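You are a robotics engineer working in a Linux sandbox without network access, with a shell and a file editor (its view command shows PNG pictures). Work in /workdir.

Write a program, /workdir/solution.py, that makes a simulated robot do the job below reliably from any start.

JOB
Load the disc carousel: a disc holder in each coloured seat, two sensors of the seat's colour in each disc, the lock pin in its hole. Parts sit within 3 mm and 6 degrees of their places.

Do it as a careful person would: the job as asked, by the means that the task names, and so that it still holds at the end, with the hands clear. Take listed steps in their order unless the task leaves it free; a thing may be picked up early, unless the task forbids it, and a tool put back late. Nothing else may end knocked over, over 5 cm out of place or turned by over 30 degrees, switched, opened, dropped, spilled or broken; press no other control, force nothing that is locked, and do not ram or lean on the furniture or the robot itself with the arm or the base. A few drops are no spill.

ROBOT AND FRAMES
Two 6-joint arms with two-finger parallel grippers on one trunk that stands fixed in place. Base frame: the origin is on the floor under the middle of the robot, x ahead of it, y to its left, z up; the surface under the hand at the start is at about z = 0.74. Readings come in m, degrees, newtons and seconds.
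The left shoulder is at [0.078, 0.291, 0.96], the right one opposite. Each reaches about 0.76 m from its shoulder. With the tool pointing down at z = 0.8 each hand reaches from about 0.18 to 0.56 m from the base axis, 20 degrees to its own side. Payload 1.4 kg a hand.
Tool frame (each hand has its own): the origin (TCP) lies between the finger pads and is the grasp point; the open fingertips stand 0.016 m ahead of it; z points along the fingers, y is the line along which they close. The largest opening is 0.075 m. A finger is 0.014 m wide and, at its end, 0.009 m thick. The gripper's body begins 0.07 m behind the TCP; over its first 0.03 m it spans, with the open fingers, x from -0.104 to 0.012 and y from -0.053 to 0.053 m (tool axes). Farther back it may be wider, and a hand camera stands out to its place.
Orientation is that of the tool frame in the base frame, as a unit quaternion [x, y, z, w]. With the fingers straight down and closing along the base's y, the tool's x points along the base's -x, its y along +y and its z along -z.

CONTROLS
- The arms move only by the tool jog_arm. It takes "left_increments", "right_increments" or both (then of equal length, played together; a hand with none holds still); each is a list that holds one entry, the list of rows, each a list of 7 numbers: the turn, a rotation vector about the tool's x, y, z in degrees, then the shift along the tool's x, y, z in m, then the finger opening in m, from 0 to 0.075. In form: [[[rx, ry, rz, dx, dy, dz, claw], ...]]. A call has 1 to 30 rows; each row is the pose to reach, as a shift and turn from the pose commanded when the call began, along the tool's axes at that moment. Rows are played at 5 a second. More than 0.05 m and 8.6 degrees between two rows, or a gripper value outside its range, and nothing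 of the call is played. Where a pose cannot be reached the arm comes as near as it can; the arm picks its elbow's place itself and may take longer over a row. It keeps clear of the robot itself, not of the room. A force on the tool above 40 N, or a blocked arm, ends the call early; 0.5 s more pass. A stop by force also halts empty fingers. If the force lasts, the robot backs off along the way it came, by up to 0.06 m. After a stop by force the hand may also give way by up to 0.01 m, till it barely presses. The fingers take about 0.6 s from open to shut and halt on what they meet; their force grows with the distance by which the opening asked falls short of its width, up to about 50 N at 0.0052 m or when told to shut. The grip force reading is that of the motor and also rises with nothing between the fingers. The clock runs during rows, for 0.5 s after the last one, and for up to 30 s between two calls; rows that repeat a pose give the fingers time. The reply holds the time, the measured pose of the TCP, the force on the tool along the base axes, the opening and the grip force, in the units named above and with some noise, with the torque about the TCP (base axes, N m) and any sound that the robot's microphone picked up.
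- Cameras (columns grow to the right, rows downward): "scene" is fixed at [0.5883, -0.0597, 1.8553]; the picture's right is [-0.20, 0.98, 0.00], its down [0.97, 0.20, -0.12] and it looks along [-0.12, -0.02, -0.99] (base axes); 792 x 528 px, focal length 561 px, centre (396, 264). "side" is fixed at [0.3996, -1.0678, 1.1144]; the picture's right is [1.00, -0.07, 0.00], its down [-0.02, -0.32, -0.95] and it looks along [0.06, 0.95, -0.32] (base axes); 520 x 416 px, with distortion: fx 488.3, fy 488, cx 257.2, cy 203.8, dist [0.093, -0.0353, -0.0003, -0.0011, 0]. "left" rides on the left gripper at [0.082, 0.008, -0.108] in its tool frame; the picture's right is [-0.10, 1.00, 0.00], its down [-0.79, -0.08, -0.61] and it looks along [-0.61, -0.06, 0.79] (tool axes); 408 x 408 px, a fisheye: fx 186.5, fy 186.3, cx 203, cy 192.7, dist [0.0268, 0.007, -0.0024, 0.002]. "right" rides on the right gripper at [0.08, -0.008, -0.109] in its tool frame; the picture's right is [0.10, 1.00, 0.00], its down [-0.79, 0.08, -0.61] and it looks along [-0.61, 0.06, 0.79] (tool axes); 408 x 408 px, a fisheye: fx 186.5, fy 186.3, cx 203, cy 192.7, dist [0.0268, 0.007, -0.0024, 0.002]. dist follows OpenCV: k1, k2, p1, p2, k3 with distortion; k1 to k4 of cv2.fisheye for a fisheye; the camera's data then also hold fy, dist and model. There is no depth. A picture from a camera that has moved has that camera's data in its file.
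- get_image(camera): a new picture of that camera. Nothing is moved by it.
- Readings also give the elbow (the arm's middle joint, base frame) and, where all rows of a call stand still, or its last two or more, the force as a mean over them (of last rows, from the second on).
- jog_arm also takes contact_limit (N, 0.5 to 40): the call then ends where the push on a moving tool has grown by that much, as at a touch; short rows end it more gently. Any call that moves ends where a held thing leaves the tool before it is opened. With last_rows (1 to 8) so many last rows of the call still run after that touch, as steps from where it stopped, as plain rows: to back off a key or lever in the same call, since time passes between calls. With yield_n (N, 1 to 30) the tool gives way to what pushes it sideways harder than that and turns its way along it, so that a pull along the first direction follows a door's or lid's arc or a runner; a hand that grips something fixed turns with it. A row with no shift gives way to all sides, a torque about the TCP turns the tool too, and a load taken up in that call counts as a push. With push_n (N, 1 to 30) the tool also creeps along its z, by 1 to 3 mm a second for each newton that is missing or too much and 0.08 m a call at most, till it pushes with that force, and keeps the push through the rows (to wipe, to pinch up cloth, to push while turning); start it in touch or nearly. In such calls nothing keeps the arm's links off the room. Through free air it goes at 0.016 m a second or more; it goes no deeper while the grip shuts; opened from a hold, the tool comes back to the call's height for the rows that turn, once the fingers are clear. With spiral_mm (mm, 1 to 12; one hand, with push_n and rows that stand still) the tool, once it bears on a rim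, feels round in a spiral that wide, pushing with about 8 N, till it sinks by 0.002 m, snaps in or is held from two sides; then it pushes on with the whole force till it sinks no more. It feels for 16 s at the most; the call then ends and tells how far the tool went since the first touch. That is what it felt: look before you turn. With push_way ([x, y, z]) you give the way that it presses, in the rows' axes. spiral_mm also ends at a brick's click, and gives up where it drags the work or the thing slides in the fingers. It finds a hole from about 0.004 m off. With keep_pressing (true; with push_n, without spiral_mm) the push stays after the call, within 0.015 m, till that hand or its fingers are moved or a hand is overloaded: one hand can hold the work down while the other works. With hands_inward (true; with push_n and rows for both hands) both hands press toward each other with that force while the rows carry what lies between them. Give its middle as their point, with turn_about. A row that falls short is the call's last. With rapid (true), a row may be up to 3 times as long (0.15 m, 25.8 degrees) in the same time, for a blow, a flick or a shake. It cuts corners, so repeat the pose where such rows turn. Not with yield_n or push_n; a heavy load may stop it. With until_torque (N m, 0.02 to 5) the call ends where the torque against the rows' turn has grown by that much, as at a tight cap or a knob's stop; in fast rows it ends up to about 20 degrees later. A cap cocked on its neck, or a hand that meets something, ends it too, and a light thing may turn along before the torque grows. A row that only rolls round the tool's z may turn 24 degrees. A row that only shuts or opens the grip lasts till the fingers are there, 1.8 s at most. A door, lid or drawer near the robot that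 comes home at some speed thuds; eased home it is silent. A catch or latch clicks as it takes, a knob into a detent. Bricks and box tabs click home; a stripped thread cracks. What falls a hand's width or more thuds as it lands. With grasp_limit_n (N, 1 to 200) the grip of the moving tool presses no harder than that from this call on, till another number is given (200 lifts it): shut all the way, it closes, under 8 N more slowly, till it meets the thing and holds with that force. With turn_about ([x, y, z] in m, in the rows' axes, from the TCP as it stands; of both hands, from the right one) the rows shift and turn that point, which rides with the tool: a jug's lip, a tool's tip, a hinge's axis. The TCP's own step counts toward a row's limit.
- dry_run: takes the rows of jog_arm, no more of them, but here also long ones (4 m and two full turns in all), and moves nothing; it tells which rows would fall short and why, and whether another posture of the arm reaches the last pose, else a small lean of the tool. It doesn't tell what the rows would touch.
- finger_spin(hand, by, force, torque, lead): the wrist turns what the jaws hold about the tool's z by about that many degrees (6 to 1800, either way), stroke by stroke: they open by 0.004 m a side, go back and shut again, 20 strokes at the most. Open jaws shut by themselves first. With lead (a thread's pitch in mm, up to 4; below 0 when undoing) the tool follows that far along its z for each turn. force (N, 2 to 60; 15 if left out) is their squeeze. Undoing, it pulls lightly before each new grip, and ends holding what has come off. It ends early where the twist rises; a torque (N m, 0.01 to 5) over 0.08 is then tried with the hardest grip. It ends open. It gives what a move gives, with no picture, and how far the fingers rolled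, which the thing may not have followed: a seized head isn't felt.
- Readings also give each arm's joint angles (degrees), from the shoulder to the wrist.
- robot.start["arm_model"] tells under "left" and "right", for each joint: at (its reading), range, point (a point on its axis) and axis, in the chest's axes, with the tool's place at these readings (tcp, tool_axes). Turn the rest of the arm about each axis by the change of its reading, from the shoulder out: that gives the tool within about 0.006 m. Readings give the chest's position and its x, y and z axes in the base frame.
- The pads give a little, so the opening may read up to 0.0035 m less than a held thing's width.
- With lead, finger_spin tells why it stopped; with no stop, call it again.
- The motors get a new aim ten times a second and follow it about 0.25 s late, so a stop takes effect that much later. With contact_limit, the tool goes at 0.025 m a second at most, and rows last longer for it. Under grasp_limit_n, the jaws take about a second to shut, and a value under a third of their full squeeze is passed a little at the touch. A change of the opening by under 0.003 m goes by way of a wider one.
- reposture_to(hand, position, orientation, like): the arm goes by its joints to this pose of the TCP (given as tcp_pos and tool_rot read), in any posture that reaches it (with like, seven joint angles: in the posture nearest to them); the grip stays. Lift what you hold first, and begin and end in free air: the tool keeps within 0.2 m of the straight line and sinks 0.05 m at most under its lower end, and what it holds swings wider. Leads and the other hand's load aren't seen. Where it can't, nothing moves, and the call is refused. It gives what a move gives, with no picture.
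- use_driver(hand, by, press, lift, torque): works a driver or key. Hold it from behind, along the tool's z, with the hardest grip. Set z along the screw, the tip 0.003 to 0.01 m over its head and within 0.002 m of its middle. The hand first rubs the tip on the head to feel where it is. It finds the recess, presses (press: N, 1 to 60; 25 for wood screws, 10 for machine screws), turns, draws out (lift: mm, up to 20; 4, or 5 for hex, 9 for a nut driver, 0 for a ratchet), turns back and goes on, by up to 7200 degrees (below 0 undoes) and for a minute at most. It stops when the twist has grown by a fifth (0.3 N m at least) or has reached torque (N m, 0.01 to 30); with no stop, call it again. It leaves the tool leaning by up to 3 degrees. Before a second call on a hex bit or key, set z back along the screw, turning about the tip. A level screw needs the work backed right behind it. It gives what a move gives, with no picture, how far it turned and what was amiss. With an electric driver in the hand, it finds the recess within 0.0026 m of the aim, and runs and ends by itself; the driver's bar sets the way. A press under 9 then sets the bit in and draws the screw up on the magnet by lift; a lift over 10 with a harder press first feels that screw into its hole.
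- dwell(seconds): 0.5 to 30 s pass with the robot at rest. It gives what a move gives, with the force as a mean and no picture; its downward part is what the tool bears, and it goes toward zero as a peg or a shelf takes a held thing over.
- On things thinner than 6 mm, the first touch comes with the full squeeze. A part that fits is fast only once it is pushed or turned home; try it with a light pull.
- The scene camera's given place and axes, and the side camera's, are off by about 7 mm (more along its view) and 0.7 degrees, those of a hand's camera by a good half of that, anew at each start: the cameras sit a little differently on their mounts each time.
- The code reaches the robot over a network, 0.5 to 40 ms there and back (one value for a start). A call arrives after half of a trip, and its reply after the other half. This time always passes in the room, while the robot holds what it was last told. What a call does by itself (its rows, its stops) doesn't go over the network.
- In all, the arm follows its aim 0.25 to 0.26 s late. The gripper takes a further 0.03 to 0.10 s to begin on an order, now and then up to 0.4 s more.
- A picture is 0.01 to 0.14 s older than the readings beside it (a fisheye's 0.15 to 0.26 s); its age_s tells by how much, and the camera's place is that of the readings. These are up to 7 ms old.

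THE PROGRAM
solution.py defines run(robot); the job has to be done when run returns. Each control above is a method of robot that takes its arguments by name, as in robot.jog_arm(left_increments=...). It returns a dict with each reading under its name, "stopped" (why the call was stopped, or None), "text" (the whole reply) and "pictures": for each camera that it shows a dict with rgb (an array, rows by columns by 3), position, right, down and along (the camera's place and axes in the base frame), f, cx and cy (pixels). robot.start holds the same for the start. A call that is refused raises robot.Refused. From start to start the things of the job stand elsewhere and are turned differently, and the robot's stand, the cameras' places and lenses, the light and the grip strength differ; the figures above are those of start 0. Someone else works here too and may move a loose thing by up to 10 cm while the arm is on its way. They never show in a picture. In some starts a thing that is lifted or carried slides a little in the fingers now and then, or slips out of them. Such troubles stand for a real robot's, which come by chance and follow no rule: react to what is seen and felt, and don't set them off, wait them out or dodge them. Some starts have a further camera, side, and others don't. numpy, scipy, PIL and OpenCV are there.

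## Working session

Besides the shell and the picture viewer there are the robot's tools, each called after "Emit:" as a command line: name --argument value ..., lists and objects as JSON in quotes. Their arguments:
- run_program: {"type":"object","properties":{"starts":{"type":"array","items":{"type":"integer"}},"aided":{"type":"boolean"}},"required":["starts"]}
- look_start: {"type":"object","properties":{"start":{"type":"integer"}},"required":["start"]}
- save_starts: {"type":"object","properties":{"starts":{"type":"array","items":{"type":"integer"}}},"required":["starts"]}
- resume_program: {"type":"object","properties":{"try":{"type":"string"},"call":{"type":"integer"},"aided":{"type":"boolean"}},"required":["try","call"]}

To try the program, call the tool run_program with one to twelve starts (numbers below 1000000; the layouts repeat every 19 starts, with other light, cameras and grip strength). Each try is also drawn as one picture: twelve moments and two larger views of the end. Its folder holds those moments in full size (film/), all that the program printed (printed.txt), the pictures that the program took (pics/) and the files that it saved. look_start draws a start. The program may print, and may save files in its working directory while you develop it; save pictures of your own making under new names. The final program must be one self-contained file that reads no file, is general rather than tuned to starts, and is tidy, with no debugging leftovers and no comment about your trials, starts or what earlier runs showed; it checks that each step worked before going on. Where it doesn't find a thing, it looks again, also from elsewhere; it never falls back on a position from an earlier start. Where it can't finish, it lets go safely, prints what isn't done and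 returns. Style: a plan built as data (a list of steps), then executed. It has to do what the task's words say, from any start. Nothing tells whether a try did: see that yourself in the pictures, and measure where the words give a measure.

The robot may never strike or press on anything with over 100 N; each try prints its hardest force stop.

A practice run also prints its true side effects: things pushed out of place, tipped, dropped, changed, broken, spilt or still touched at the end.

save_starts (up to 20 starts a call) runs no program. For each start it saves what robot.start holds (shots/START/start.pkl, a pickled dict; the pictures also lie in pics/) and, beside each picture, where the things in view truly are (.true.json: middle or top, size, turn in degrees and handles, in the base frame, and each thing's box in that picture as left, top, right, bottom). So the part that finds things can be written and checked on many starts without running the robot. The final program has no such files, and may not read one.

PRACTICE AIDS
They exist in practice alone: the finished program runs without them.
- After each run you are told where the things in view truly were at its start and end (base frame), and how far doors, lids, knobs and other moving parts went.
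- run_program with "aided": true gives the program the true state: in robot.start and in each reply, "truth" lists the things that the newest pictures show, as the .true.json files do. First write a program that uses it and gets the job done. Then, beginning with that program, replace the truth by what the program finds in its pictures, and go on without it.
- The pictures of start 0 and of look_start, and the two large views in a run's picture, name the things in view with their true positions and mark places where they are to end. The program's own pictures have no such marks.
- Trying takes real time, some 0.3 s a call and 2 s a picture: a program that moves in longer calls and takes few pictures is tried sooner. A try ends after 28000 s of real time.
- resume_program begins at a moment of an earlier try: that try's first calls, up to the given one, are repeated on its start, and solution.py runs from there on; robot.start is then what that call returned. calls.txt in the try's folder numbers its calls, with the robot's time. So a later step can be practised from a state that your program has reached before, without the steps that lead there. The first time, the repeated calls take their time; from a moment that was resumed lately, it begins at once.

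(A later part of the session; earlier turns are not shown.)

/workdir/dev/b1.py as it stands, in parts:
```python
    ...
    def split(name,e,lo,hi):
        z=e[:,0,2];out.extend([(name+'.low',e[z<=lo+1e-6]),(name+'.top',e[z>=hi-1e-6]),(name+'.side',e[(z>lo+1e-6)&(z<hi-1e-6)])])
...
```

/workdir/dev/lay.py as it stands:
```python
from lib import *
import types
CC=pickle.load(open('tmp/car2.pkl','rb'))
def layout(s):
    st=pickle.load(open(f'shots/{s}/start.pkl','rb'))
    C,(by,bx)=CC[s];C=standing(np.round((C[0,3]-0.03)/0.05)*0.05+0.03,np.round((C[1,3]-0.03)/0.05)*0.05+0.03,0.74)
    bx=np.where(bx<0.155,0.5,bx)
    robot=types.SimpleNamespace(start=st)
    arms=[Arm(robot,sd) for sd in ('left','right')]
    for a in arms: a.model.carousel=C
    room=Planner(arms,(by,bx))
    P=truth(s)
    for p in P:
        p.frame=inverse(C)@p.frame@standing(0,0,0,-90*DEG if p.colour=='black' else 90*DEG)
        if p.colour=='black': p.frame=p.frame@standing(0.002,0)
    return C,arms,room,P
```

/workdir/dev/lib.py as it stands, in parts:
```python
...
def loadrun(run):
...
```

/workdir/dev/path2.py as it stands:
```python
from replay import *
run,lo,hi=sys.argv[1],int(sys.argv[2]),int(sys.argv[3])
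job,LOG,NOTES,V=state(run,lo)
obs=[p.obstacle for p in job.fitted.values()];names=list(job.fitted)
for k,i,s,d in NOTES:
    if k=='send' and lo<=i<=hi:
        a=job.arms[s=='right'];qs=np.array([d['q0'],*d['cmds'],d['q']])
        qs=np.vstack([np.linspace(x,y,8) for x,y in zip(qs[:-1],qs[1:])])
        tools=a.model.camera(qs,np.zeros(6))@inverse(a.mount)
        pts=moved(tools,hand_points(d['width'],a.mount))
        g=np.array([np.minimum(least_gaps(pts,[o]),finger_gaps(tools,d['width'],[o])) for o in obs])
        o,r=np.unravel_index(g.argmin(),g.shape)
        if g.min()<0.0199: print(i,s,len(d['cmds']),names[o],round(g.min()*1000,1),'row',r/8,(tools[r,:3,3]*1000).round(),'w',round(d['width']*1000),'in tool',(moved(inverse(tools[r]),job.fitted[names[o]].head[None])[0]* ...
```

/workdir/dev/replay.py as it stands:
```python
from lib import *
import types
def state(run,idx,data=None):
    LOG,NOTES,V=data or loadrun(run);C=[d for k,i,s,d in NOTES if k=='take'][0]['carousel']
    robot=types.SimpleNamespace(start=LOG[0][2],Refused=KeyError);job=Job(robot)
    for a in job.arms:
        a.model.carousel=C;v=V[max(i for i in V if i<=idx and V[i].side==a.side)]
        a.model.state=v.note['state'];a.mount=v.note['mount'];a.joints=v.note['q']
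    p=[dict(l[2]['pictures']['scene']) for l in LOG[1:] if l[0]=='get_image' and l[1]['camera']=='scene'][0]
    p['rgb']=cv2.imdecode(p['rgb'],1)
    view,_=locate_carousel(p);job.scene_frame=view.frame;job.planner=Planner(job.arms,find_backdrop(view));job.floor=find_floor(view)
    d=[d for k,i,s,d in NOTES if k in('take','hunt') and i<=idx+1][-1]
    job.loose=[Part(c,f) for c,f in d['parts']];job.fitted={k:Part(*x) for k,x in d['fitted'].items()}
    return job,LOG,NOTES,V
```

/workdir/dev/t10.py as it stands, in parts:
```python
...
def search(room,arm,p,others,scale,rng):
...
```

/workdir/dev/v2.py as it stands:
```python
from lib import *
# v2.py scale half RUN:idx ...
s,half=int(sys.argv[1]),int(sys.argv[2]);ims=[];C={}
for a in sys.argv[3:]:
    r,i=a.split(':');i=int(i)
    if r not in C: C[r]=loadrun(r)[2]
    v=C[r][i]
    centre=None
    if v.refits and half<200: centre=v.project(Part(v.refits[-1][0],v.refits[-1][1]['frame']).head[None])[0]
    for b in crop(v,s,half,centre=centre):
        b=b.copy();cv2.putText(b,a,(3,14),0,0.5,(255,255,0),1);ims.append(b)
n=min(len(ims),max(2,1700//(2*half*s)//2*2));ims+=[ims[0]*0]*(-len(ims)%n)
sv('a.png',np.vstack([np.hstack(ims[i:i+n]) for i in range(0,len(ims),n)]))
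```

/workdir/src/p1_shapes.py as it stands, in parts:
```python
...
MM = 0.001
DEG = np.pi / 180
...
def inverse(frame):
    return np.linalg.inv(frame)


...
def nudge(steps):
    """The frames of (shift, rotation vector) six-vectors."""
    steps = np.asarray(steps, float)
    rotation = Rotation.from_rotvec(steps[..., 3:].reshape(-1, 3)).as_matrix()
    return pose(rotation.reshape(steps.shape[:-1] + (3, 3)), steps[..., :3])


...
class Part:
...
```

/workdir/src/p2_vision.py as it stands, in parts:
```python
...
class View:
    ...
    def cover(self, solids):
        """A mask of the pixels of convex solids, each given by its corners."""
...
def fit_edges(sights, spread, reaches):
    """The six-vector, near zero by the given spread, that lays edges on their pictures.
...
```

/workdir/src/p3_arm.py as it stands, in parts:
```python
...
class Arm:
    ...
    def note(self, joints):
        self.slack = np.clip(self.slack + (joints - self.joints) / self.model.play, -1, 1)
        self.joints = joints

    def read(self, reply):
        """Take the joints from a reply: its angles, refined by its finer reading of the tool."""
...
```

View /workdir/tmp/a.png

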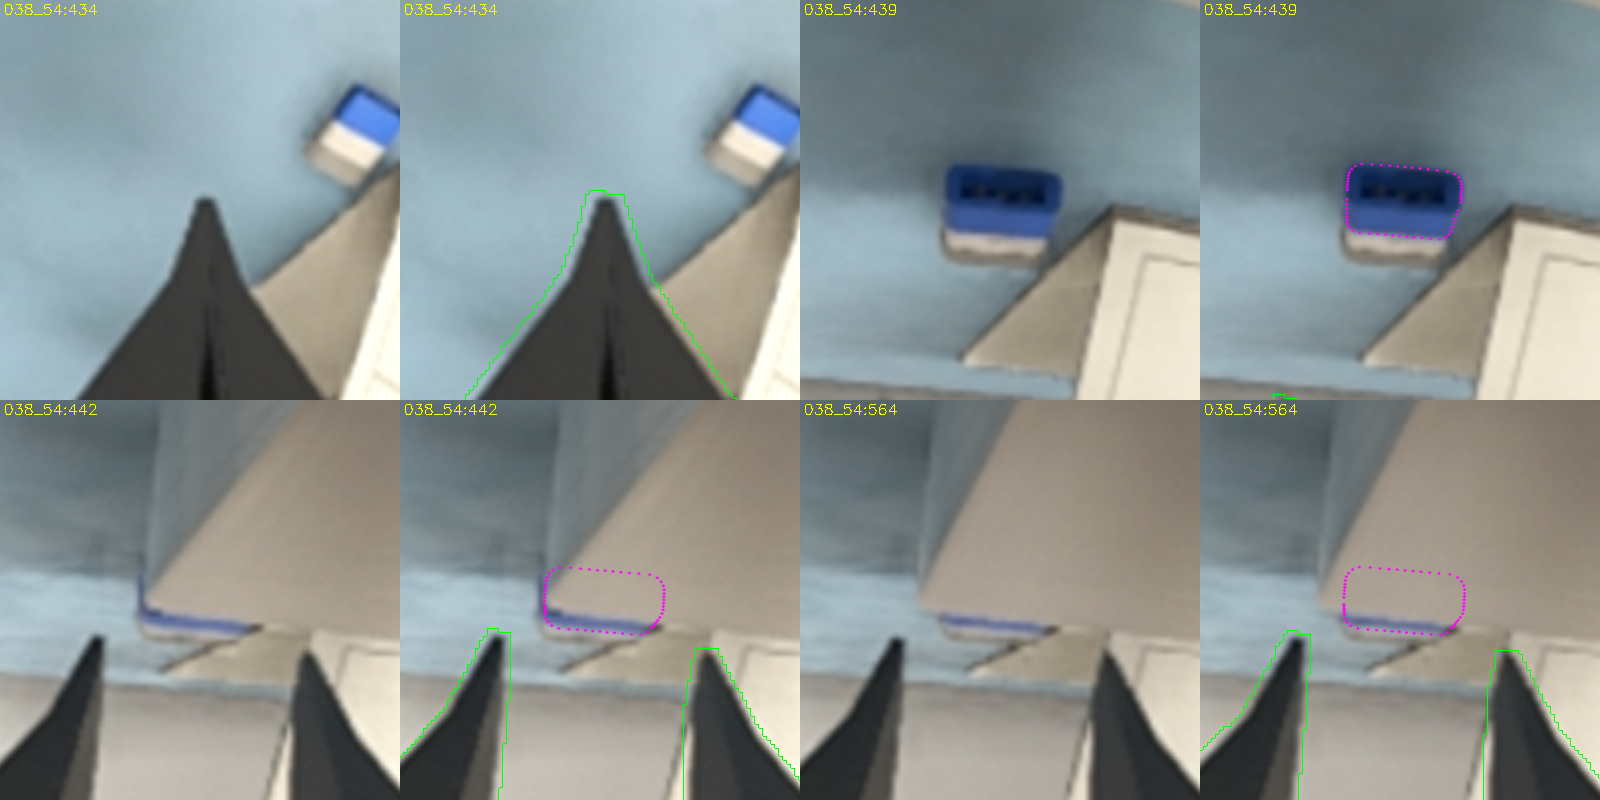

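```bash
cd /workdir; L=runs/038_start54/log.txt; awk '$1>=864 && $1<=1068' $L | cut -c1-150 | grep -v "line z\|dip" | awk 'NR<52 || NR>112'; grep -A40 "STEP lock" runs/032_start35/log.txt | grep -E "TAKE|MISS|sits|SITS|settle|look" | cut -c1-150
```

```text
 864 STEP blue sensor in the outer slot loose 2
 864 GAVE UP ['ora[-51.5 -485.7 33.8]0/0.95', 'blu[214.4 -220.0 29.0]15/0.66']
 864 STEP lock pin in its hole loose 2
 864  TAKE right ora[-51.5 -485.7 33.8]0/0.95  tilt 8 w [22.2] pad [0.0 0.0 39.9] skew [0. 0.] cost 13.5 last True
 868   look r False 0 0.0 tip moved [0.1 -0.1 0.0] q [-59, 27, 102, 50, 99, 105]
 868     refit orange 62/62 [0.0 -0.0 -0.0][0.0 0.0 0.0] at [-54.1 -484.0 -0.0] 0.0
 871   look r False 0 0.0 tip moved [0.1 0.2 0.3] q [-59, 30, 106, 43, 99, 105]
 871     refit orange 62/62 [-0.5 -0.7 0.2][0.0 0.0 0.0] at [-54.7 -484.7 0.2] 0.0
 871   settle True 0 [0.5 -0.1 -0.8] -> [0.5 -0.1 -0.8][0.0 0.1 0.1]
 872   settle True 0 [-0.1 -0.7 0.2] -> [-0.1 -0.7 0.2][-0.1 0.0 0.0]
 874   look r False 0 0.0 tip moved [0.3 0.3 0.3] q [-59, 32, 108, 39, 99, 105]
 874     refit orange 62/62 [-0.1 -0.2 0.1][0.0 0.0 0.0] at [-54.8 -485.0 0.3] 0.0
 875   grip [0.0 21.0] 52.7
 875   held off [-0.2 -0.1 -0.4][0.0 -0.1 0.0]
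 876  PUT [-116.0 0.0 22.0]
 881   look r True 59 1.02 tip moved [-0.1 -0.4 -0.0] q [49, 0, 133, 38, 93, 33]
 881     refit orange 41/62 [-0.1 -0.0 0.0][0.0 -0.0 -0.0] at [-116.6 0.6 67.5] 179.7
 881     refit orange 40/62 [-0.0 -0.0 0.0][0.0 -0.0 -0.0] at [-116.6 0.6 67.5] 179.7
 884   look r True 55 1.02 tip moved [-0.1 0.0 0.2] q [49, 2, 135, 34, 94, 33]
 884     refit orange 37/62 [-0.0 -0.0 0.0][0.0 -0.0 0.0] at [-115.9 -0.3 51.6] -179.9
 884     refit orange 37/62 [-0.0 -0.0 0.0][0.0 -0.0 0.0] at [-115.9 -0.3 51.6] -179.9
 885   settle True 1 [-2.6 -3.6 5.6] -> [-0.2 0.2 3.3][-0.7 0.7 -0.5]
 887   press [9.0 0.0] moved [0.4 0.5 -10.7] F [-0.3, -0.2, 1.8]
 888   press [9.0 0.0] moved [-0.2 -0.3 -6.0] F [-1.1, -2.4, 8.5]
 889   press [8.2 0.0] moved [0.0 0.1 -0.3] F [-1.3, -2.6, 11.5]
 890   press [7.8 3.0] moved [0.9 -0.2 -0.4] F [-4.6, -4.8, 13.1]
 892   look r True 34 1.0 tip moved [0.3 0.0 1.5] q [49, 7, 136, 29, 94, 33]
 892     refit orange 25/62 [0.1 0.0 -0.1][-0.0 -0.0 0.0] at [-115.1 0.2 26.8] 179.9
 892     refit orange 25/62 [0.1 0.0 -0.1][-0.0 -0.0 0.0] at [-115.2 0.2 26.8] 179.9
 901   settle False 8 [-1.3 -3.1 2.5] -> [0.4 0.3 3.4][-1.0 0.8 0.7]
 903   press [9.0 0.0] moved [0.6 0.5 -9.5] F [-0.9, 1.8, 2.1]
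 904   press [9.0 0.0] moved [0.3 -0.2 -7.0] F [-0.6, -1.0, 7.2]
 905   press [8.7 0.0] moved [0.2 0.2 -0.6] F [-1.1, -0.6, 11.3]
 906   press [8.1 3.0] moved [0.3 0.1 -0.3] F [-4.9, -5.0, 12.0]
 908   look r True 37 1.03 tip moved [-0.5 -0.0 1.3] q [49, 7, 136, 29, 93, 32]
 908     refit orange 25/62 [0.0 0.0 -0.0][0.0 -0.0 -0.0] at [-115.6 0.1 27.0] -178.5
 908     refit orange 25/62 [0.0 0.0 -0.0][0.0 -0.0 -0.0] at [-115.6 0.1 27.0] -178.5
 917   settle False 8 [-1.8 -3.7 3.3] -> [-0.0 0.0 3.0][-1.3 1.2 0.6]
 919   press [9.0 0.0] moved [0.2 0.4 -9.9] F [1.6, -0.2, 2.6]
 920   press [9.0 0.0] moved [-0.0 0.1 -5.2] F [0.4, -1.0, 8.1]
 921   press [9.0 0.0] moved [-0.1 0.1 -0.4] F [-1.9, -2.3, 11.5]
 922   press [8.8 3.0] moved [1.2 -0.5 -0.3] F [-4.1, -4.6, 11.6]
 924   look r True 37 1.0 tip moved [-0.1 0.3 1.0] q [49, 8, 135, 29, 94, 32]
 924     refit orange 29/62 [-0.1 -0.0 0.1][0.0 -0.0 0.0] at [-115.0 0.2 27.6] -178.8
 924     refit orange 29/62 [-0.1 -0.0 0.1][0.0 -0.0 0.0] at [-115.0 0.2 27.6] -178.8
 933   settle False 8 [-2.3 -4.2 3.2] -> [-0.1 -0.1 3.5][-1.6 1.3 -0.5]
 935   press [9.0 0.0] moved [0.5 0.5 -9.3] F [0.0, -0.4, 1.3]
 936   press [9.0 0.0] moved [-0.2 0.3 -5.9] F [-0.1, -1.0, 6.0]
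 937   press [9.0 0.0] moved [-0.4 0.3 -0.6] F [-2.1, -2.6, 11.8]
 938   press [9.0 3.0] moved [1.2 -0.4 -0.2] F [-4.7, -4.4, 11.5]
 940   look r True 41 1.02 tip moved [0.1 -0.2 1.1] q [49, 8, 135, 30, 94, 33]
1045   settle True 2 [-3.4 -3.4 4.6] -> [-0.3 0.3 2.6][-0.5 0.7 0.3]
1047   press [9.0 0.0] moved [0.9 0.2 -9.6] F [-0.2, 0.2, 0.7]
1048   press [9.0 0.0] moved [-0.5 0.3 -9.6] F [0.1, -0.9, 2.1]
1049   press [5.6 0.0] moved [0.0 0.1 -2.3] F [-0.5, -1.2, 7.2]
1051   look r False 16 1.0 tip moved [0.2 -0.2 0.6] q [53, 4, 141, 28, 104, 66]
1051     refit orange 0/62 [0.0 0.0 0.0][-0.0 0.0 -0.0] at [-116.1 0.4 21.9] -59.6
1051     refit orange 0/62 [0.0 0.0 0.0][-0.0 0.0 -0.0] at [-116.1 0.4 21.9] -59.6
1052   grip [29.2 29.1] 0.0
1055   look r True 46 1.05 tip moved [0.1 0.1 -0.0] q [53, -2, 137, 37, 104, 66]
1055     refit orange 0/0 [-0.0 0.0 0.0][0.0 0.0 0.0] at [-116.1 0.4 22.0] -59.6
1055   NOT SITS orange off [-0.1 0.4 0.0][0.0 0.0 0.4]
1055 TROUBLE the part doesn't sit in its place
1059   look r True 187 0.89 tip moved [0.1 -0.4 0.3] q [52, 14, 105, 58, 89, -1]
1063   look r True 196 0.91 tip moved [-0.7 0.4 -0.2] q [44, 12, 109, 57, 89, -41]
1067   look r True 106 0.99 tip moved [0.6 -0.4 0.1] q [61, 12, 108, 57, 89, 38]
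1067  RECOGNISE lock pin in its hole True [0.3 1.3 -0.5][2.2 -0.5 0.3] 125 153
1067  HUNT [-118.6 -0.1 107.5] ['orange'] found []
 903  TAKE right ora[-50.2 -484.8 33.8]0/0.96  tilt 8 w [22.2] pad [0.0 0.0 39.9] skew [0. 0.] cost 13.0 last True
 907   look r False 0 0.0 tip moved [0.3 -0.0 -0.0] q [-56, 30, 99, 41, 92, 3]
 910   look r False 0 0.0 tip moved [-0.1 -0.2 0.4] q [-56, 32, 102, 34, 92, 3]
 910   settle True 0 [0.1 -0.7 0.8] -> [0.1 -0.7 0.8][-0.0 -0.0 -0.2]
 911   settle True 0 [-0.0 0.4 0.3] -> [-0.0 0.4 0.3][0.0 0.0 0.0]
 913   look r False 0 0.0 tip moved [-0.2 0.1 0.2] q [-56, 34, 104, 31, 92, 3]
 920   look r True 57 1.08 tip moved [-0.2 -0.1 -0.1] q [49, -1, 133, 38, 94, 33]
 923   look r True 50 1.04 tip moved [-0.5 0.6 -0.0] q [49, 2, 135, 34, 94, 33]
 930   settle True 7 [-3.1 -2.0 4.7] -> [-0.1 -0.3 3.2][-0.7 0.7 -0.6]
 937   look r False 25 1.0 tip moved [0.6 -0.6 1.2] q [49, 7, 137, 28, 93, 33]
 941   look r True 62 1.02 tip moved [-0.7 0.1 -0.5] q [48, 1, 133, 37, 93, 32]
 941   sits orange off [0.1 0.4 -0.0][0.0 0.0 -0.0]
 945   look r True 173 1.0 tip moved [0.4 0.4 0.4] q [27, 39, 69, 69, 89, -1]
 945   sits black off [0.2 0.1 0.0][0.0 0.0 -0.1]
 945   sits black off [0.4 0.6 0.0][0.0 0.0 -0.2]
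```

```bash
cd /workdir; OMP_NUM_THREADS=1 python3 dev/path2.py 038_54 887 893;  OMP_NUM_THREADS=1 python3 dev/path2.py 038_54 1047 1053; OMP_NUM_THREADS=1 python3 dev/v2.py 2 204 038_54:892 038_54:1055
```

```text
887 right 4 yellow sensor in the inner slot 6.1 row 1.875 [-119.   -2.   90.] w 21 in tool [-64.  34.  10.]
888 right 3 yellow sensor in the inner slot -0.6 row 3.875 [-117.    1.   82.] w 21 in tool [-62.  31.   3.]
889 right 3 yellow sensor in the inner slot -0.6 row 0.0 [-117.    1.   82.] w 21 in tool [-62.  31.   3.]
890 right 3 yellow sensor in the inner slot -5.0 row 1.875 [-119.   -0.   64.] w 21 in tool [-66.  31. -15.]
891 right 21 yellow sensor in the inner slot -5.6 row 1.875 [-115.   -2.   64.] w 21 in tool [-63.  34. -16.]
892 right 2 yellow sensor in the inner slot -0.4 row 2.875 [-116.    1.   77.] w 21 in tool [-62.  31.  -2.]
1047 right 4 green sensor in the outer slot 13.7 row 1.875 [-120.   -2.   91.] w 21 in tool [-44. -49.  19.]
1048 right 3 green sensor in the inner slot 7.3 row 1.875 [-119.   -1.   81.] w 21 in tool [-62. -30.  13.]
1049 right 3 green sensor in the inner slot 2.5 row 3.875 [-118.    2.   75.] w 21 in tool [-63. -34.   7.]
1050 right 3 disc holder in the green seat 2.1 row 1.75 [-119.    0.   66.] w 21 in tool [-51. -41.  25.]
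1051 right 2 green sensor in the inner slot 2.5 row 2.875 [-118.    2.   73.] w 21 in tool [-63. -34.   5.]
1053 right 1 green sensor in the inner slot 2.7 row 1.875 [-117.    2.   73.] w 29 in tool [-63. -34.   5.]
```

View /workdir/tmp/a.png

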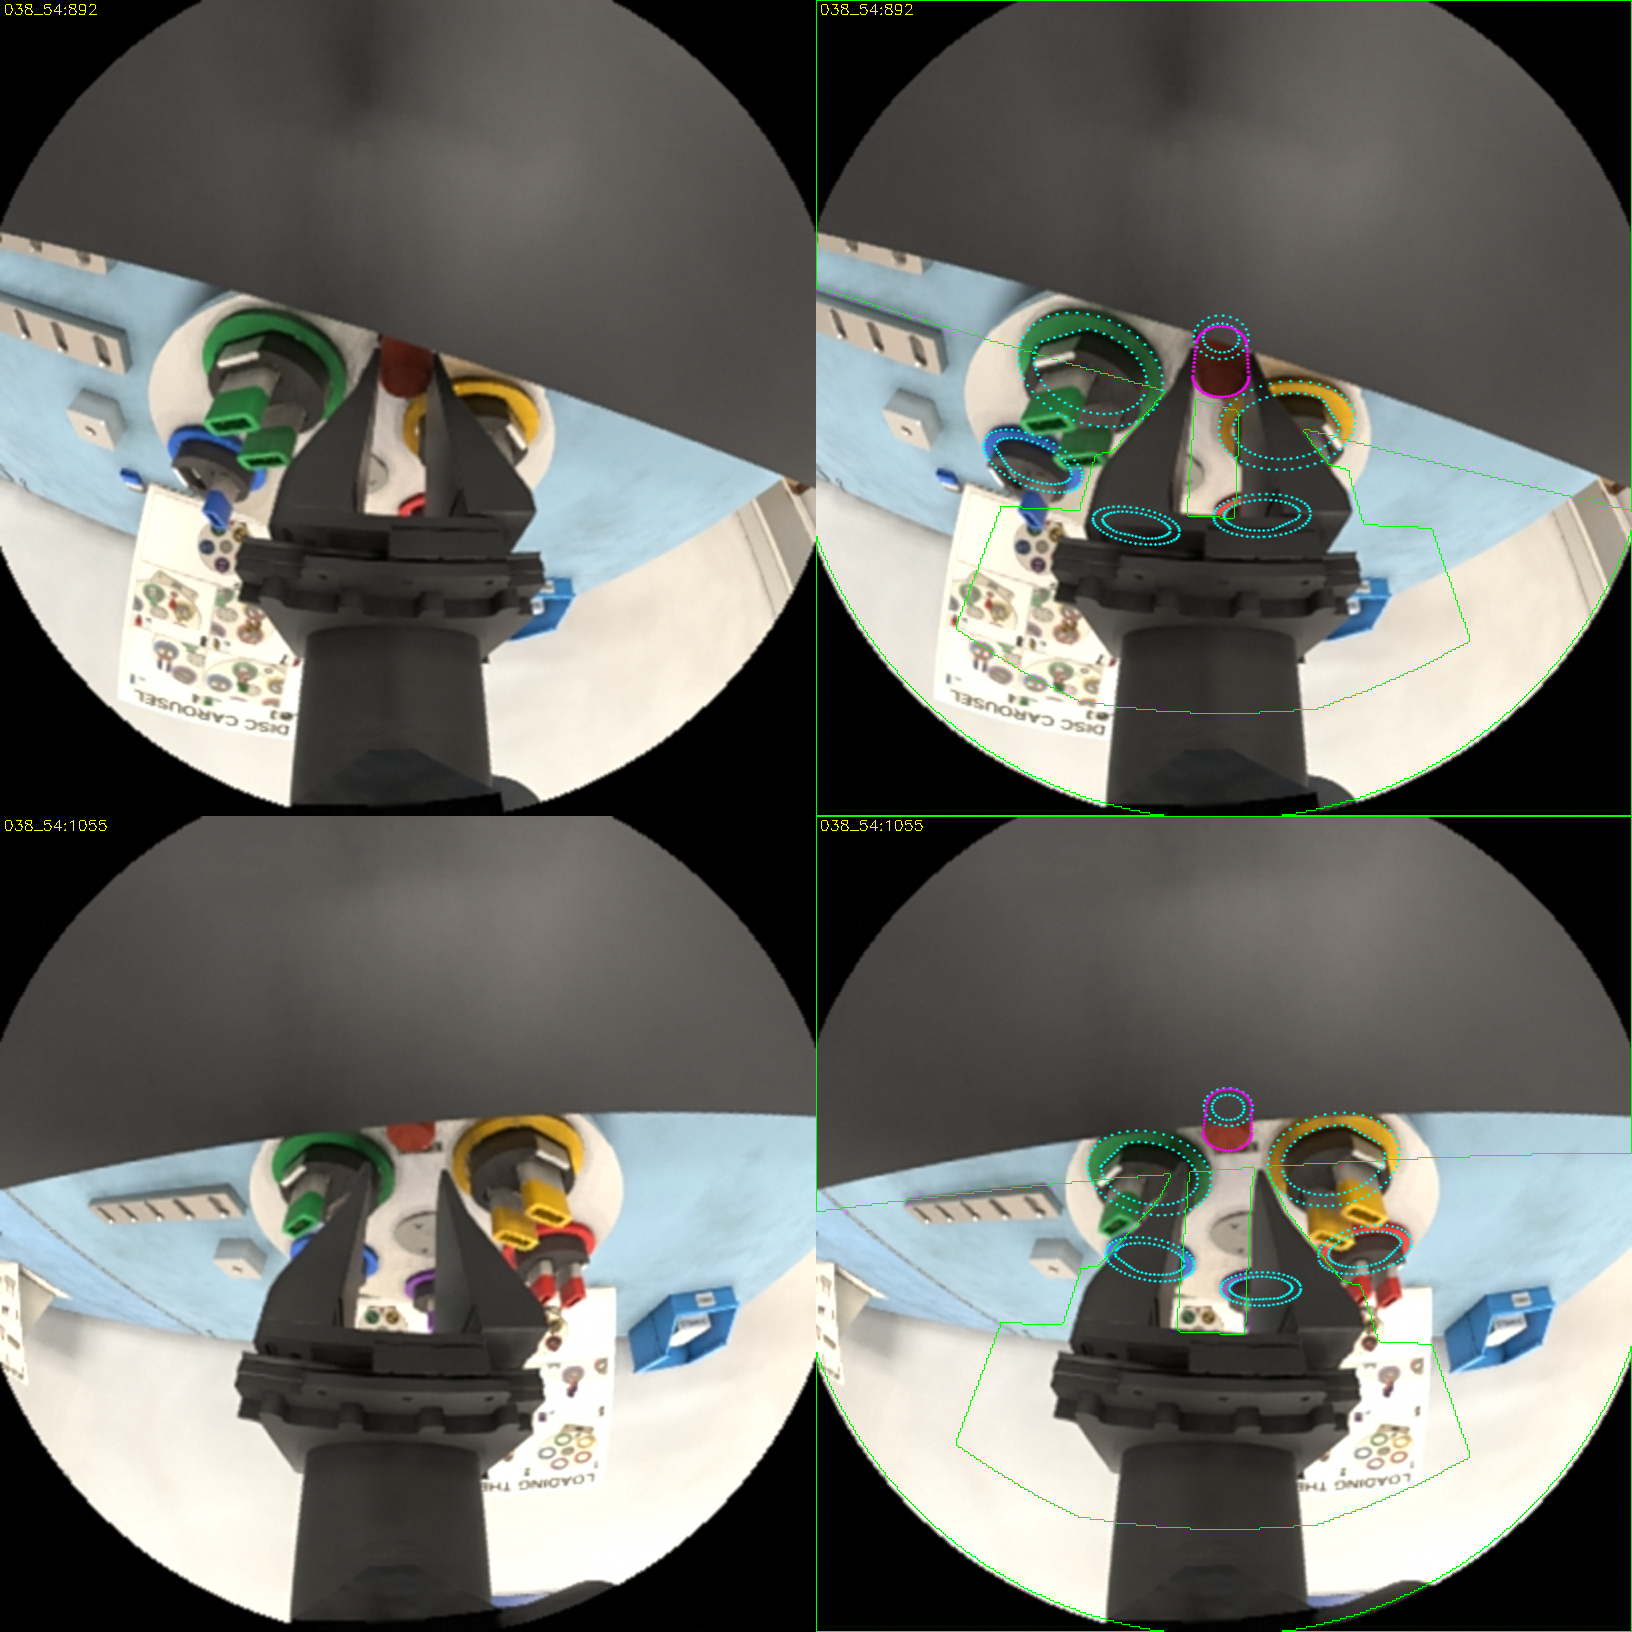

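```bash
cd /workdir; cat > dev/so.py <<'E'
import glob,re,numpy as np,collections
D=collections.defaultdict(list)
for f in sorted(glob.glob('runs/0[3-9][0-9]_*/log.txt')):
    L=open(f).read().split('\n')
    for i,l in enumerate(L):
        m=re.search(r' (sits|NOT SITS) (\w+) off \[(\S+) (\S+) (\S+)\]\[(\S+) (\S+) (\S+)\]',l)
        if not m: continue
        r=re.search(r'refit \w+ (\d+)/(\d+)',L[i-1]);a,b=int(r[1]),int(r[2])
        if a<max(.45*b-6,8): continue
        k='disc' if m[2]=='black' else 'pin' if m[2]=='orange' else 'sensor'
        D[k].append((np.hypot(float(m[3]),float(m[4])),abs(float(m[8])),f[5:16],l[:5],a,b))
for k,v in D.items():
    print(k,len(v),'pos',np.percentile([x[0] for x in v],[50,90,99,99.7]).round(1),'yaw',np.percentile([x[1] for x in v],[50,90,99,99.7]).round(1))
    print(' worst pos',[(round(x[0],1),)+x[2:] for x in sorted(v)[-8:]]);print(' worst yaw',[x[1:] for x in sorted(v,key=lambda x:x[1])[-10:]])
E
python3 dev/so.py
```

```text
disc 635 pos [0.7 1.1 2.2 2.6] yaw [0.3 0.8 1.7 2.5]
 worst pos [(np.float64(2.2), '038_start59', ' 722 ', 53, 68), (np.float64(2.2), '032_start39', ' 649 ', 26, 27), (np.float64(2.3), '032_start39', ' 690 ', 23, 26), (np.float64(2.4), '038_start59', ' 668 ', 53, 68), (np.float64(2.4), '032_start47', ' 800 ', 51, 66), (np.float64(2.6), '038_start71', ' 711 ', 14, 19), (np.float64(2.7), '031_start34', ' 699 ', 10, 22), (np.float64(2.7), '031_start34', ' 740 ', 10, 22)]
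 worst yaw [(1.5, '038_start46', ' 224 ', 94, 100), (1.6, '032_start31', ' 717 ', 22, 26), (1.6, '038_start59', ' 716 ', 10, 15), (1.7, '038_start59', ' 662 ', 11, 14), (1.7, '038_start71', ' 719 ', 40, 59), (1.8, '038_start59', '  95 ', 81, 86), (2.1, '031_start40', ' 626 ', 12, 16), (2.2, '031_start40', ' 681 ', 10, 14), (5.4, '038_start46', ' 731 ', 41, 56), (5.6, '038_start46', ' 686 ', 35, 58)]
sensor 926 pos [0.8 1.4 2.9 4.7] yaw [0.6 1.4 2.5 4.1]
 worst pos [(np.float64(3.0), '038_start67', ' 799 ', 34, 58), (np.float64(3.1), '038_start71', ' 711 ', 37, 58), (np.float64(3.5), '038_start71', ' 711 ', 46, 58), (np.float64(4.0), '038_start71', ' 711 ', 9, 26), (np.float64(4.6), '038_start71', ' 711 ', 30, 50), (np.float64(5.3), '038_start71', ' 711 ', 51, 56), (np.float64(5.4), '038_start71', ' 711 ', 58, 58), (np.float64(5.9), '038_start71', ' 711 ', 52, 58)]
 worst yaw [(2.5, '038_start46', ' 686 ', 47, 58), (2.6, '032_start38', ' 730 ', 56, 58), (2.7, '038_start46', ' 731 ', 50, 58), (3.0, '032_start27', ' 487 ', 46, 58), (3.5, '031_start27', ' 496 ', 48, 58), (3.5, '038_start46', ' 731 ', 48, 58), (4.0, '038_start46', ' 694 ', 51, 54), (4.3, '038_start46', ' 735 ', 55, 58), (4.9, '038_start46', ' 690 ', 55, 58), (5.1, '038_start46', ' 739 ', 55, 58)]
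pin 59 pos [0.6 1.2 2.3 2.3] yaw [0.3 1.  1.2 1.2]
 worst pos [(np.float64(1.1), '032_start51', ' 724 ', 57, 62), (np.float64(1.2), '032_start35', ' 977 ', 36, 37), (np.float64(1.3), '031_start34', ' 736 ', 62, 62), (np.float64(1.3), '032_start35', ' 945 ', 36, 36), (np.float64(1.3), '032_start38', ' 762 ', 60, 62), (np.float64(1.5), '038_start57', ' 754 ', 62, 62), (np.float64(2.2), '038_start54', '1086 ', 33, 36), (np.float64(2.3), '038_start54', '1071 ', 36, 39)]
 worst yaw [(0.9, '038_start60', ' 725 ', 59, 62), (0.9, '038_start60', ' 733 ', 53, 62), (1.0, '032_start39', ' 686 ', 58, 62), (1.0, '032_start39', ' 694 ', 61, 62), (1.0, '032_start49', ' 761 ', 58, 62), (1.0, '032_start49', ' 772 ', 50, 62), (1.1, '038_start58', ' 714 ', 62, 62), (1.1, '038_start58', ' 722 ', 62, 62), (1.2, '032_start51', ' 724 ', 57, 62), (1.2, '032_start51', ' 732 ', 56, 62)]
```

```bash
cd /workdir; awk '$1>=700 && $1<=719' runs/038_start71/log.txt | cut -c1-140 | grep -E "look|sits|SITS" | head -30; cat dev/t2.py
```

```text
 703   look r True 103 1.01 tip moved [0.7 -0.6 0.2] q [56, 34, 100, 45, 91, -79]
 707   look r True 150 0.82 tip moved [-0.7 0.1 0.3] q [56, 31, 97, 51, 91, -80]
 707   sits orange off [-0.3 0.5 0.0][0.0 0.0 -0.2]
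 711   look r False 60 0.53 tip moved [-0.3 -0.2 0.6] q [32, 59, 34, 65, 90, 0]
 711   NOT SITS black off [0.5 0.1 -0.0][0.0 0.0 0.1]
 711   NOT SITS black off [0.0 0.7 -0.0][0.0 0.0 -0.1]
 711   NOT SITS black off [0.1 -0.6 -0.0][0.0 0.0 -0.1]
 711   NOT SITS black off [-0.3 -0.6 0.0][0.0 0.0 -0.0]
 711   sits black off [-1.2 2.3 0.0][0.0 0.0 -0.1]
 711   NOT SITS green off [0.3 0.3 -0.0][0.0 0.0 -0.6]
 711   NOT SITS green off [0.5 -0.8 -0.0][0.0 0.0 -0.3]
 711   NOT SITS blue off [0.6 3.4 0.0][0.0 0.0 0.1]
 711   NOT SITS blue off [1.0 2.9 0.0][0.0 0.0 1.0]
 711   NOT SITS purple off [4.7 3.6 0.0][0.0 0.0 0.8]
 711   NOT SITS purple off [4.6 2.9 0.0][0.0 0.0 1.1]
 711   sits red off [-0.5 -0.7 -0.0][0.0 0.0 1.0]
 711   NOT SITS red off [4.5 -0.7 0.0][0.0 0.0 0.2]
 711   NOT SITS yellow off [3.7 -3.8 0.0][0.0 0.0 -0.1]
 711   NOT SITS yellow off [2.1 -3.4 0.0][0.0 0.0 1.4]
 711   NOT SITS orange off [-0.3 0.5 0.0][0.0 0.0 -0.2]
 715   look r True 140 1.01 tip moved [-0.4 1.0 0.3] q [28, 60, 32, 67, 92, -42]
 715   sits black off [-0.2 0.4 -0.0][0.0 0.0 0.2]
 715   sits black off [-0.2 0.5 -0.0][0.0 0.0 -0.1]
 715   sits black off [0.4 -0.4 -0.0][0.0 0.0 -0.1]
 715   NOT SITS black off [-0.3 -0.6 0.0][0.0 0.0 -0.0]
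 715   sits green off [1.5 -0.2 0.0][0.0 0.0 -0.4]
 715   sits green off [1.7 -1.6 0.0][0.0 0.0 -1.4]
 715   sits blue off [-0.6 0.8 -0.0][0.0 0.0 -0.1]
 715   sits blue off [-0.7 0.4 0.0][0.0 0.0 1.2]
 715   sits purple off [-0.1 1.1 0.0][0.0 0.0 -0.9]
from lay import *
steps=[('black',SEATS[c],c) for c in SEATS]+[(c,SEATS[c]@SLOTS[k],k) for c in ('green','blue','purple','red','yellow') for k in SLOTS]+[('orange',LOCK,'')]
FULL=[Part(c,g) for c,g,_ in steps[:-1]]
def desc(l,room,P):
    others=[p for p in P if p is not l.part];T=l.part.frame@skewed(l.grasp,l.skew).frame;G=l.goal@l.grasp.frame
    pad=moved(l.grasp.frame,PAD[None])[0]*1000
    return f"{l.arm.side[0]}{'' if l.grasp.square else ' ROUGH' if l.grasp.width else ' DRAG'} t{np.degrees(np.arcsin(-l.grasp.frame[2,0])):.0f} w{l.grasp.width*1000:.0f} sk{(steps_of(l.skew.turn)[4:]/DEG).round() if l.skew.cost else 0} pad{pad[1]:.0f},{pad[2]:.0f} gap {(room.gaps(l.arm,T[None],l.grasp.width+SPARE,others)[:,0]*1000).round().astype(int).tolist()}/{room.clearance(l.arm,G,l.grasp.width+SPARE,others)*1000:.0f} elb {l.arm.reach(T)[0][2]/DEG:.0f}/{l.arm.reach(G)[0][2]/DEG:.0f} c{l.cost:.1f}"+('' if l.last else f" ->{l.goal[:2,3].round(2)}")
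def simulate(C,arms,room,P,show=8):
    done=[];bad=0
    for p in P:
        if p.kind is DISC_KIND: continue
        o=[q for q in P if q is not p]
        now,then=room.takes(p,o)[1].min(),room.takes(p,o+FULL)[1].min()
        if then>now+3:
            goal=[g for c,g,_ in steps if c==p.colour][0]
            L=[l for l in room.legs(p,goal,P,-99,FULL) if not l.last]
            if L: l=min(L,key=lambda l:l.cost);print('   early',p.colour,(C@p.frame)[:2,3].round(2),round(now,1),round(then,1),desc(l,room,P));p.frame=l.goal
    for col,goal,nm in steps:
        for n in range(3):
            L=[l for p in P if p.colour==col and p not in done for l in room.legs(p,goal,P,DETOUR*(1+n))]
            if min([l.cost for l in L],default=np.inf)>DRAG_COST+DETOUR*(1+n)+2: L+=[l for p in P if p.colour==col and p not in done for l in room.drags(p,P,DETOUR*(1+n))]
            if not L:
                p=[p for p in P if p.colour==col and p not in done][0];bad+=1
                print('   IMPOSSIBLE',col,nm,(C@p.frame)[:2,3].round(3),p.frame[:2,3].round(3),round(yaw_of(p.frame)/DEG),'take',room.takes(p,[q for q in P if q is not p])[1].min());p.frame=goal;done.append(p);break
            l=min(L,key=lambda l:l.cost)
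            if l.cost>show or not l.last: print('  ',col,nm,(C@l.part.frame)[:2,3].round(2),desc(l,room,P))
            l.part.frame=l.goal
            if l.last: done.append(l.part);break
    return bad
if __name__=='__main__':
  for s in map(int,sys.argv[1:]):
    t=time.time();C,arms,room,P=layout(s);print('==',s,C[:2,3]);simulate(C,arms,room,P);print('  t',round(time.time()-t,1),flush=True)
```

```bash
cd /workdir; grep -E "look . (False|True) [0-9]+ 0\.[0-6]" runs/03[128]_*/log.txt | awk '{m=$6;s=$7; if (s>0 && m/s>45) print}' | cut -c1-140 | sed 's/runs.//;s/.log.txt//' | awk '{print}' | head -40; grep -c " look " runs/038_start71/log.txt
```

```text
031_start27: 574   look r True 43 0.66 tip moved [-0.2 0.0 -0.1] q [-26, 9, 142, 27, 85, -49]
031_start27: 577   look r True 41 0.62 tip moved [-0.8 0.5 -0.7] q [-26, 12, 143, 23, 86, -49]
031_start31:  63   look r False 43 0.37 tip moved [-0.5 -0.4 -1.0] q [27, 74, 24, 49, 114, 29]
031_start31:  66   look r False 36 0.3 tip moved [-0.1 -0.1 -0.7] q [27, 77, 30, 42, 115, 30]
031_start31:  70   look r False 29 0.26 tip moved [-0.4 -0.2 -2.0] q [27, 78, 29, 41, 115, 30]
031_start34:  66   look r True 115 0.63 tip moved [-0.4 0.0 -0.4] q [41, 36, 108, 65, 55, -113]
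031_start34:  69   look r True 107 0.61 tip moved [0.0 -0.0 0.2] q [41, 38, 109, 62, 56, -113]
031_start34: 135   look l True 207 0.67 tip moved [-0.4 -0.1 -0.2] q [10, 34, 108, 35, 90, -29]
031_start34: 139   look l True 184 0.59 tip moved [-0.2 0.0 0.1] q [10, 36, 109, 32, 89, -29]
031_start34: 483   look r True 49 0.69 tip moved [-0.2 -0.3 0.2] q [58, 48, 80, 57, 110, 107]
031_start34: 486   look r True 46 0.69 tip moved [-0.0 -0.3 0.3] q [58, 49, 81, 55, 110, 107]
031_start37: 102   look l True 234 0.63 tip moved [0.3 -0.1 -0.3] q [12, 32, 117, 31, 92, -12]
031_start38: 125   look r True 223 0.66 tip moved [-0.2 -0.1 0.0] q [34, 56, 53, 58, 109, 47]
031_start38: 244   look l True 65 0.69 tip moved [0.2 0.6 0.1] q [44, 22, 132, -11, 100, 14]
031_start38: 247   look l True 34 0.65 tip moved [0.0 -0.4 0.4] q [44, 26, 132, -14, 99, 14]
031_start38: 251   look l True 31 0.62 tip moved [0.5 -0.4 0.5] q [44, 26, 132, -15, 99, 14]
031_start38: 352   look r True 42 0.59 tip moved [0.1 0.2 -0.1] q [58, 51, 78, 54, 129, 93]
031_start38: 355   look r True 40 0.6 tip moved [0.0 -0.1 0.3] q [58, 51, 79, 53, 129, 94]
031_start40: 230   look l True 45 0.59 tip moved [0.1 0.2 -0.1] q [24, 19, 137, 12, 63, -65]
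031_start40: 234   look l True 48 0.63 tip moved [-0.4 0.1 0.3] q [24, 20, 137, 10, 63, -65]
031_start40: 592   look r False 9 0.16 tip moved [0.5 -0.2 -0.6] q [16, 70, 33, 51, 60, -52]
031_start40: 595   look r False 10 0.2 tip moved [1.7 0.4 0.8] q [16, 72, 35, 46, 60, -51]
031_start40: 602   look r False 21 0.41 tip moved [1.0 0.2 0.3] q [16, 72, 38, 43, 60, -51]
031_start41: 226   look l True 101 0.65 tip moved [-0.6 0.2 -1.4] q [56, 61, 43, 48, 103, 26]
031_start43: 106   look l True 199 0.62 tip moved [0.3 -0.3 0.4] q [8, 43, 95, 38, 90, -29]
031_start43: 174   look l True 49 0.62 tip moved [-0.4 -0.4 0.1] q [19, 60, 60, 36, 72, -37]
031_start43: 179   look l True 28 0.61 tip moved [-0.3 -0.1 0.2] q [19, 61, 60, 34, 71, -38]
031_start43: 228   look l True 45 0.66 tip moved [-0.2 0.2 0.6] q [36, 31, 117, 33, 62, -98]
032_start25: 531   look r True 43 0.66 tip moved [-0.2 0.1 -0.0] q [-16, 13, 144, 27, 90, -35]
032_start27: 563   look r True 43 0.64 tip moved [0.3 0.1 -0.1] q [-26, 9, 142, 27, 85, -47]
032_start31:  66   look r False 61 0.5 tip moved [1.0 0.7 -0.5] q [27, 77, 29, 41, 115, 29]
032_start31:  73   look r False 61 0.53 tip moved [1.0 0.5 1.6] q [27, 78, 30, 40, 115, 29]
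032_start31: 387   look r True 49 0.67 tip moved [-0.9 -0.1 -0.1] q [-28, 26, 110, 42, 77, -71]
032_start31: 390   look r False 30 0.5 tip moved [0.2 -0.3 0.0] q [-27, 29, 113, 36, 77, -69]
032_start31: 394   look r False 22 0.35 tip moved [-0.2 -0.2 -0.1] q [-27, 32, 114, 31, 77, -70]
032_start37: 105   look l True 231 0.63 tip moved [0.0 0.0 -0.1] q [12, 33, 117, 31, 92, -11]
032_start38: 242   look l True 40 0.68 tip moved [-0.3 -0.0 -0.1] q [44, 25, 132, -13, 99, 14]
032_start38: 762   look r True 70 0.63 tip moved [0.1 0.4 0.0] q [37, 11, 128, 15, 111, 30]
032_start39: 213   look l True 104 0.68 tip moved [0.3 -0.1 0.6] q [50, 56, 51, 52, 89, -7]
032_start47:  62   look l True 283 0.68 tip moved [0.6 0.2 -1.2] q [5, 48, 77, 28, 68, -38]
154
```

```bash
cd /workdir; cat > dev/wide.py <<'E'
from lib import *
for run in sys.argv[1:]:
    LOG,NOTES,V=loadrun(run);takes=[(i,d) for k,i,s,d in NOTES if k=='take']
    for i,v in sorted(V.items()):
        f=v.note['fit']
        if f[3]>40 and f[4]<0.75:
            d=[d for j,d in takes if j<=i+1]
            if not d: continue
            hidden=v.hidden|v.cover([Part(*x).solid for x in d[-1]['fitted'].values()])
            guess=v.frame
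            fit=fit_edges([(v,hidden,lambda s:inverse(guess@nudge(s)),seat_edges)],np.array([4*MM]*3+[0.8*DEG]*3),(10,8,6,4,3,2,1.5))
            print(run,i,v.note['located'],f[2],f[3],round(f[4],2),'->',fit.matched,fit.seen,round(fit.share,2),(fit.steps[:3]/MM).round(1),(fit.steps[3:]/DEG).round(1),'elbow',round(v.note['q'][2]/DEG))
E
OMP_NUM_THREADS=1 python3 dev/wide.py 031_31 031_40 032_31 038_71 031_34 038_67 038_59 032_38 038_54
```

```text
031_31 63 False 43 117 0.37 -> 106 119 0.89 [-1.8 -0.8 -2.7] [ 0.2 -0.4  0.1] elbow 24
031_31 66 False 36 122 0.3 -> 72 125 0.58 [-1.4 -0.7 -1.9] [-0.4 -0.8  0.2] elbow 30
031_31 70 False 29 111 0.26 -> 59 114 0.52 [-1.9 -1.2 -2.5] [-0.3 -0.   0.2] elbow 29
031_40 227 True 68 95 0.72 -> 70 96 0.73 [-0.8 -0.1  0.4] [-0.1  0.1 -0.2] elbow 136
031_40 230 True 45 76 0.59 -> 48 77 0.62 [-0.8  0.1  0.2] [-0.   0.1 -0.1] elbow 137
031_40 234 True 48 76 0.63 -> 48 75 0.64 [-0.6 -0.3  0.2] [-0.1  0.1 -0.1] elbow 137
031_40 238 True 64 91 0.7 -> 63 90 0.7 [-1.4 -0.8  0.4] [-0.2  0.3 -0.1] elbow 135
031_40 592 False 9 55 0.16 -> 56 67 0.84 [ 4.9 -1.8 -2.7] [-0.1 -0.  -0.2] elbow 33
031_40 595 False 10 51 0.2 -> 43 60 0.72 [ 2.8 -1.2 -2. ] [-0.2  0.3 -0.2] elbow 35
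031_40 602 False 21 51 0.41 -> 50 59 0.85 [ 2.  -1.  -1.2] [-0.3  0.3 -0.2] elbow 38
032_31 66 False 61 121 0.5 -> 63 121 0.52 [ 0.1 -0.2 -1.7] [ 0.2 -0.7  0. ] elbow 29
032_31 73 False 61 115 0.53 -> 62 115 0.54 [-0.7 -0.  -1. ] [-0.3 -0.1  0.2] elbow 30
032_31 387 True 49 73 0.67 -> 48 72 0.67 [-0.1 -0.3  0.4] [0.1 0.1 0.2] elbow 110
032_31 390 False 30 60 0.5 -> 37 62 0.6 [-0.3  0.2 -0.1] [-0.1 -0.  -0. ] elbow 113
032_31 394 False 22 63 0.35 -> 25 63 0.4 [-0.   0.8 -0.5] [-0.1  0.1  0. ] elbow 114
038_71 89 True 124 167 0.74 -> 124 126 0.98 [-1.   0.  -0.4] [0.  0.3 0.1] elbow 46
038_71 474 True 65 89 0.73 -> 64 90 0.71 [0.2 1.1 0.3] [ 0.2 -0.  -0.1] elbow 114
038_71 636 True 45 72 0.62 -> 46 72 0.64 [ 0.8 -0.2  1. ] [-0.1 -0.1  0. ] elbow 132
038_71 711 False 60 114 0.53 -> 109 117 0.93 [ 1.1 -4.7  2.2] [ 0.3 -0.1 -0.1] elbow 34
031_34 66 True 115 182 0.63 -> 119 181 0.66 [ 0.1 -0.2  0.1] [-0.1 -0.1 -0. ] elbow 108
031_34 69 True 107 176 0.61 -> 107 175 0.61 [-0. -0.  0.] [-0.   0.   0.1] elbow 109
031_34 135 True 207 311 0.67 -> 207 309 0.67 [-1.7 -0.2  0.4] [ 0.1  0.  -0.2] elbow 108
031_34 139 True 184 314 0.59 -> 185 314 0.59 [-1.9  0.5 -0.4] [ 0.3  0.  -0.3] elbow 109
031_34 483 True 49 71 0.69 -> 47 70 0.67 [ 2.   0.3 -0.1] [ 0.1 -0.4  0.1] elbow 80
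031_34 486 True 46 67 0.69 -> 46 67 0.69 [ 1.1 -0.6  0.1] [-0.1 -0.2  0. ] elbow 81
031_34 736 True 102 140 0.73 -> 105 137 0.77 [ 0.7 -0.2  0.3] [-0.  -0.1 -0.1] elbow 127
038_67 65 True 102 179 0.57 -> 109 202 0.54 [-0.5 -4.   1. ] [-0.7  0.  -0.3] elbow 135
038_67 68 True 58 81 0.72 -> 58 81 0.72 [-0.  -0.8 -0.6] [-0.1  0.   0.1] elbow 136
038_59 225 True 32 47 0.68 -> 36 44 0.82 [ 2.  -0.3 -0.7] [ 0.  -0.2  0. ] elbow 42
038_59 232 True 58 90 0.64 -> 64 89 0.72 [-0.6 -0.5 -0.7] [-0.1  0.1 -0.2] elbow 136
038_59 235 True 53 84 0.63 -> 53 84 0.63 [-1.3 -0.7  0.7] [-0.2  0.3 -0. ] elbow 137
038_59 240 True 47 83 0.57 -> 51 83 0.61 [-0.5 -0.8  0.5] [-0.2  0.1 -0. ] elbow 137
038_59 244 True 67 93 0.72 -> 69 93 0.74 [-0.8 -0.7  0.5] [-0.2  0.2 -0.1] elbow 135
038_59 614 False 17 60 0.28 -> 67 75 0.89 [ 3.4 -1.7 -2.5] [-0.1 -0.  -0.1] elbow 36
038_59 617 True 32 58 0.55 -> 49 59 0.83 [ 1.5 -0.1 -0.2] [-0.2  0.1 -0.2] elbow 38
038_59 623 True 31 47 0.66 -> 43 49 0.88 [ 0.5 -1.  -0.7] [-0.3  0.2 -0. ] elbow 41
032_38 123 True 241 332 0.73 -> 247 333 0.74 [-0.4 -0.1 -0.3] [-0.1  0.1  0.1] elbow 49
032_38 239 True 62 87 0.71 -> 68 88 0.77 [ 1.2 -0.5  0.1] [-0.1 -0.1 -0. ] elbow 132
032_38 242 True 40 59 0.68 -> 40 61 0.66 [ 0.  -0.2 -0.6] [-0.   0.  -0.2] elbow 132
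032_38 249 True 36 51 0.71 -> 26 91 0.29 [-0.4  3.2 -1.1] [-0.7  0.1  0.8] elbow 132
032_38 349 True 53 71 0.75 -> 53 74 0.72 [-0.3 -0.4 -0.3] [-0.2  0.1  0.1] elbow 78
032_38 352 True 50 71 0.7 -> 50 68 0.74 [-0.7  0.4  0.1] [ 0.1  0.2 -0.1] elbow 79
032_38 762 True 70 111 0.63 -> 70 112 0.62 [-0.1 -0.2  0. ] [-0.  0.  0.] elbow 128
```

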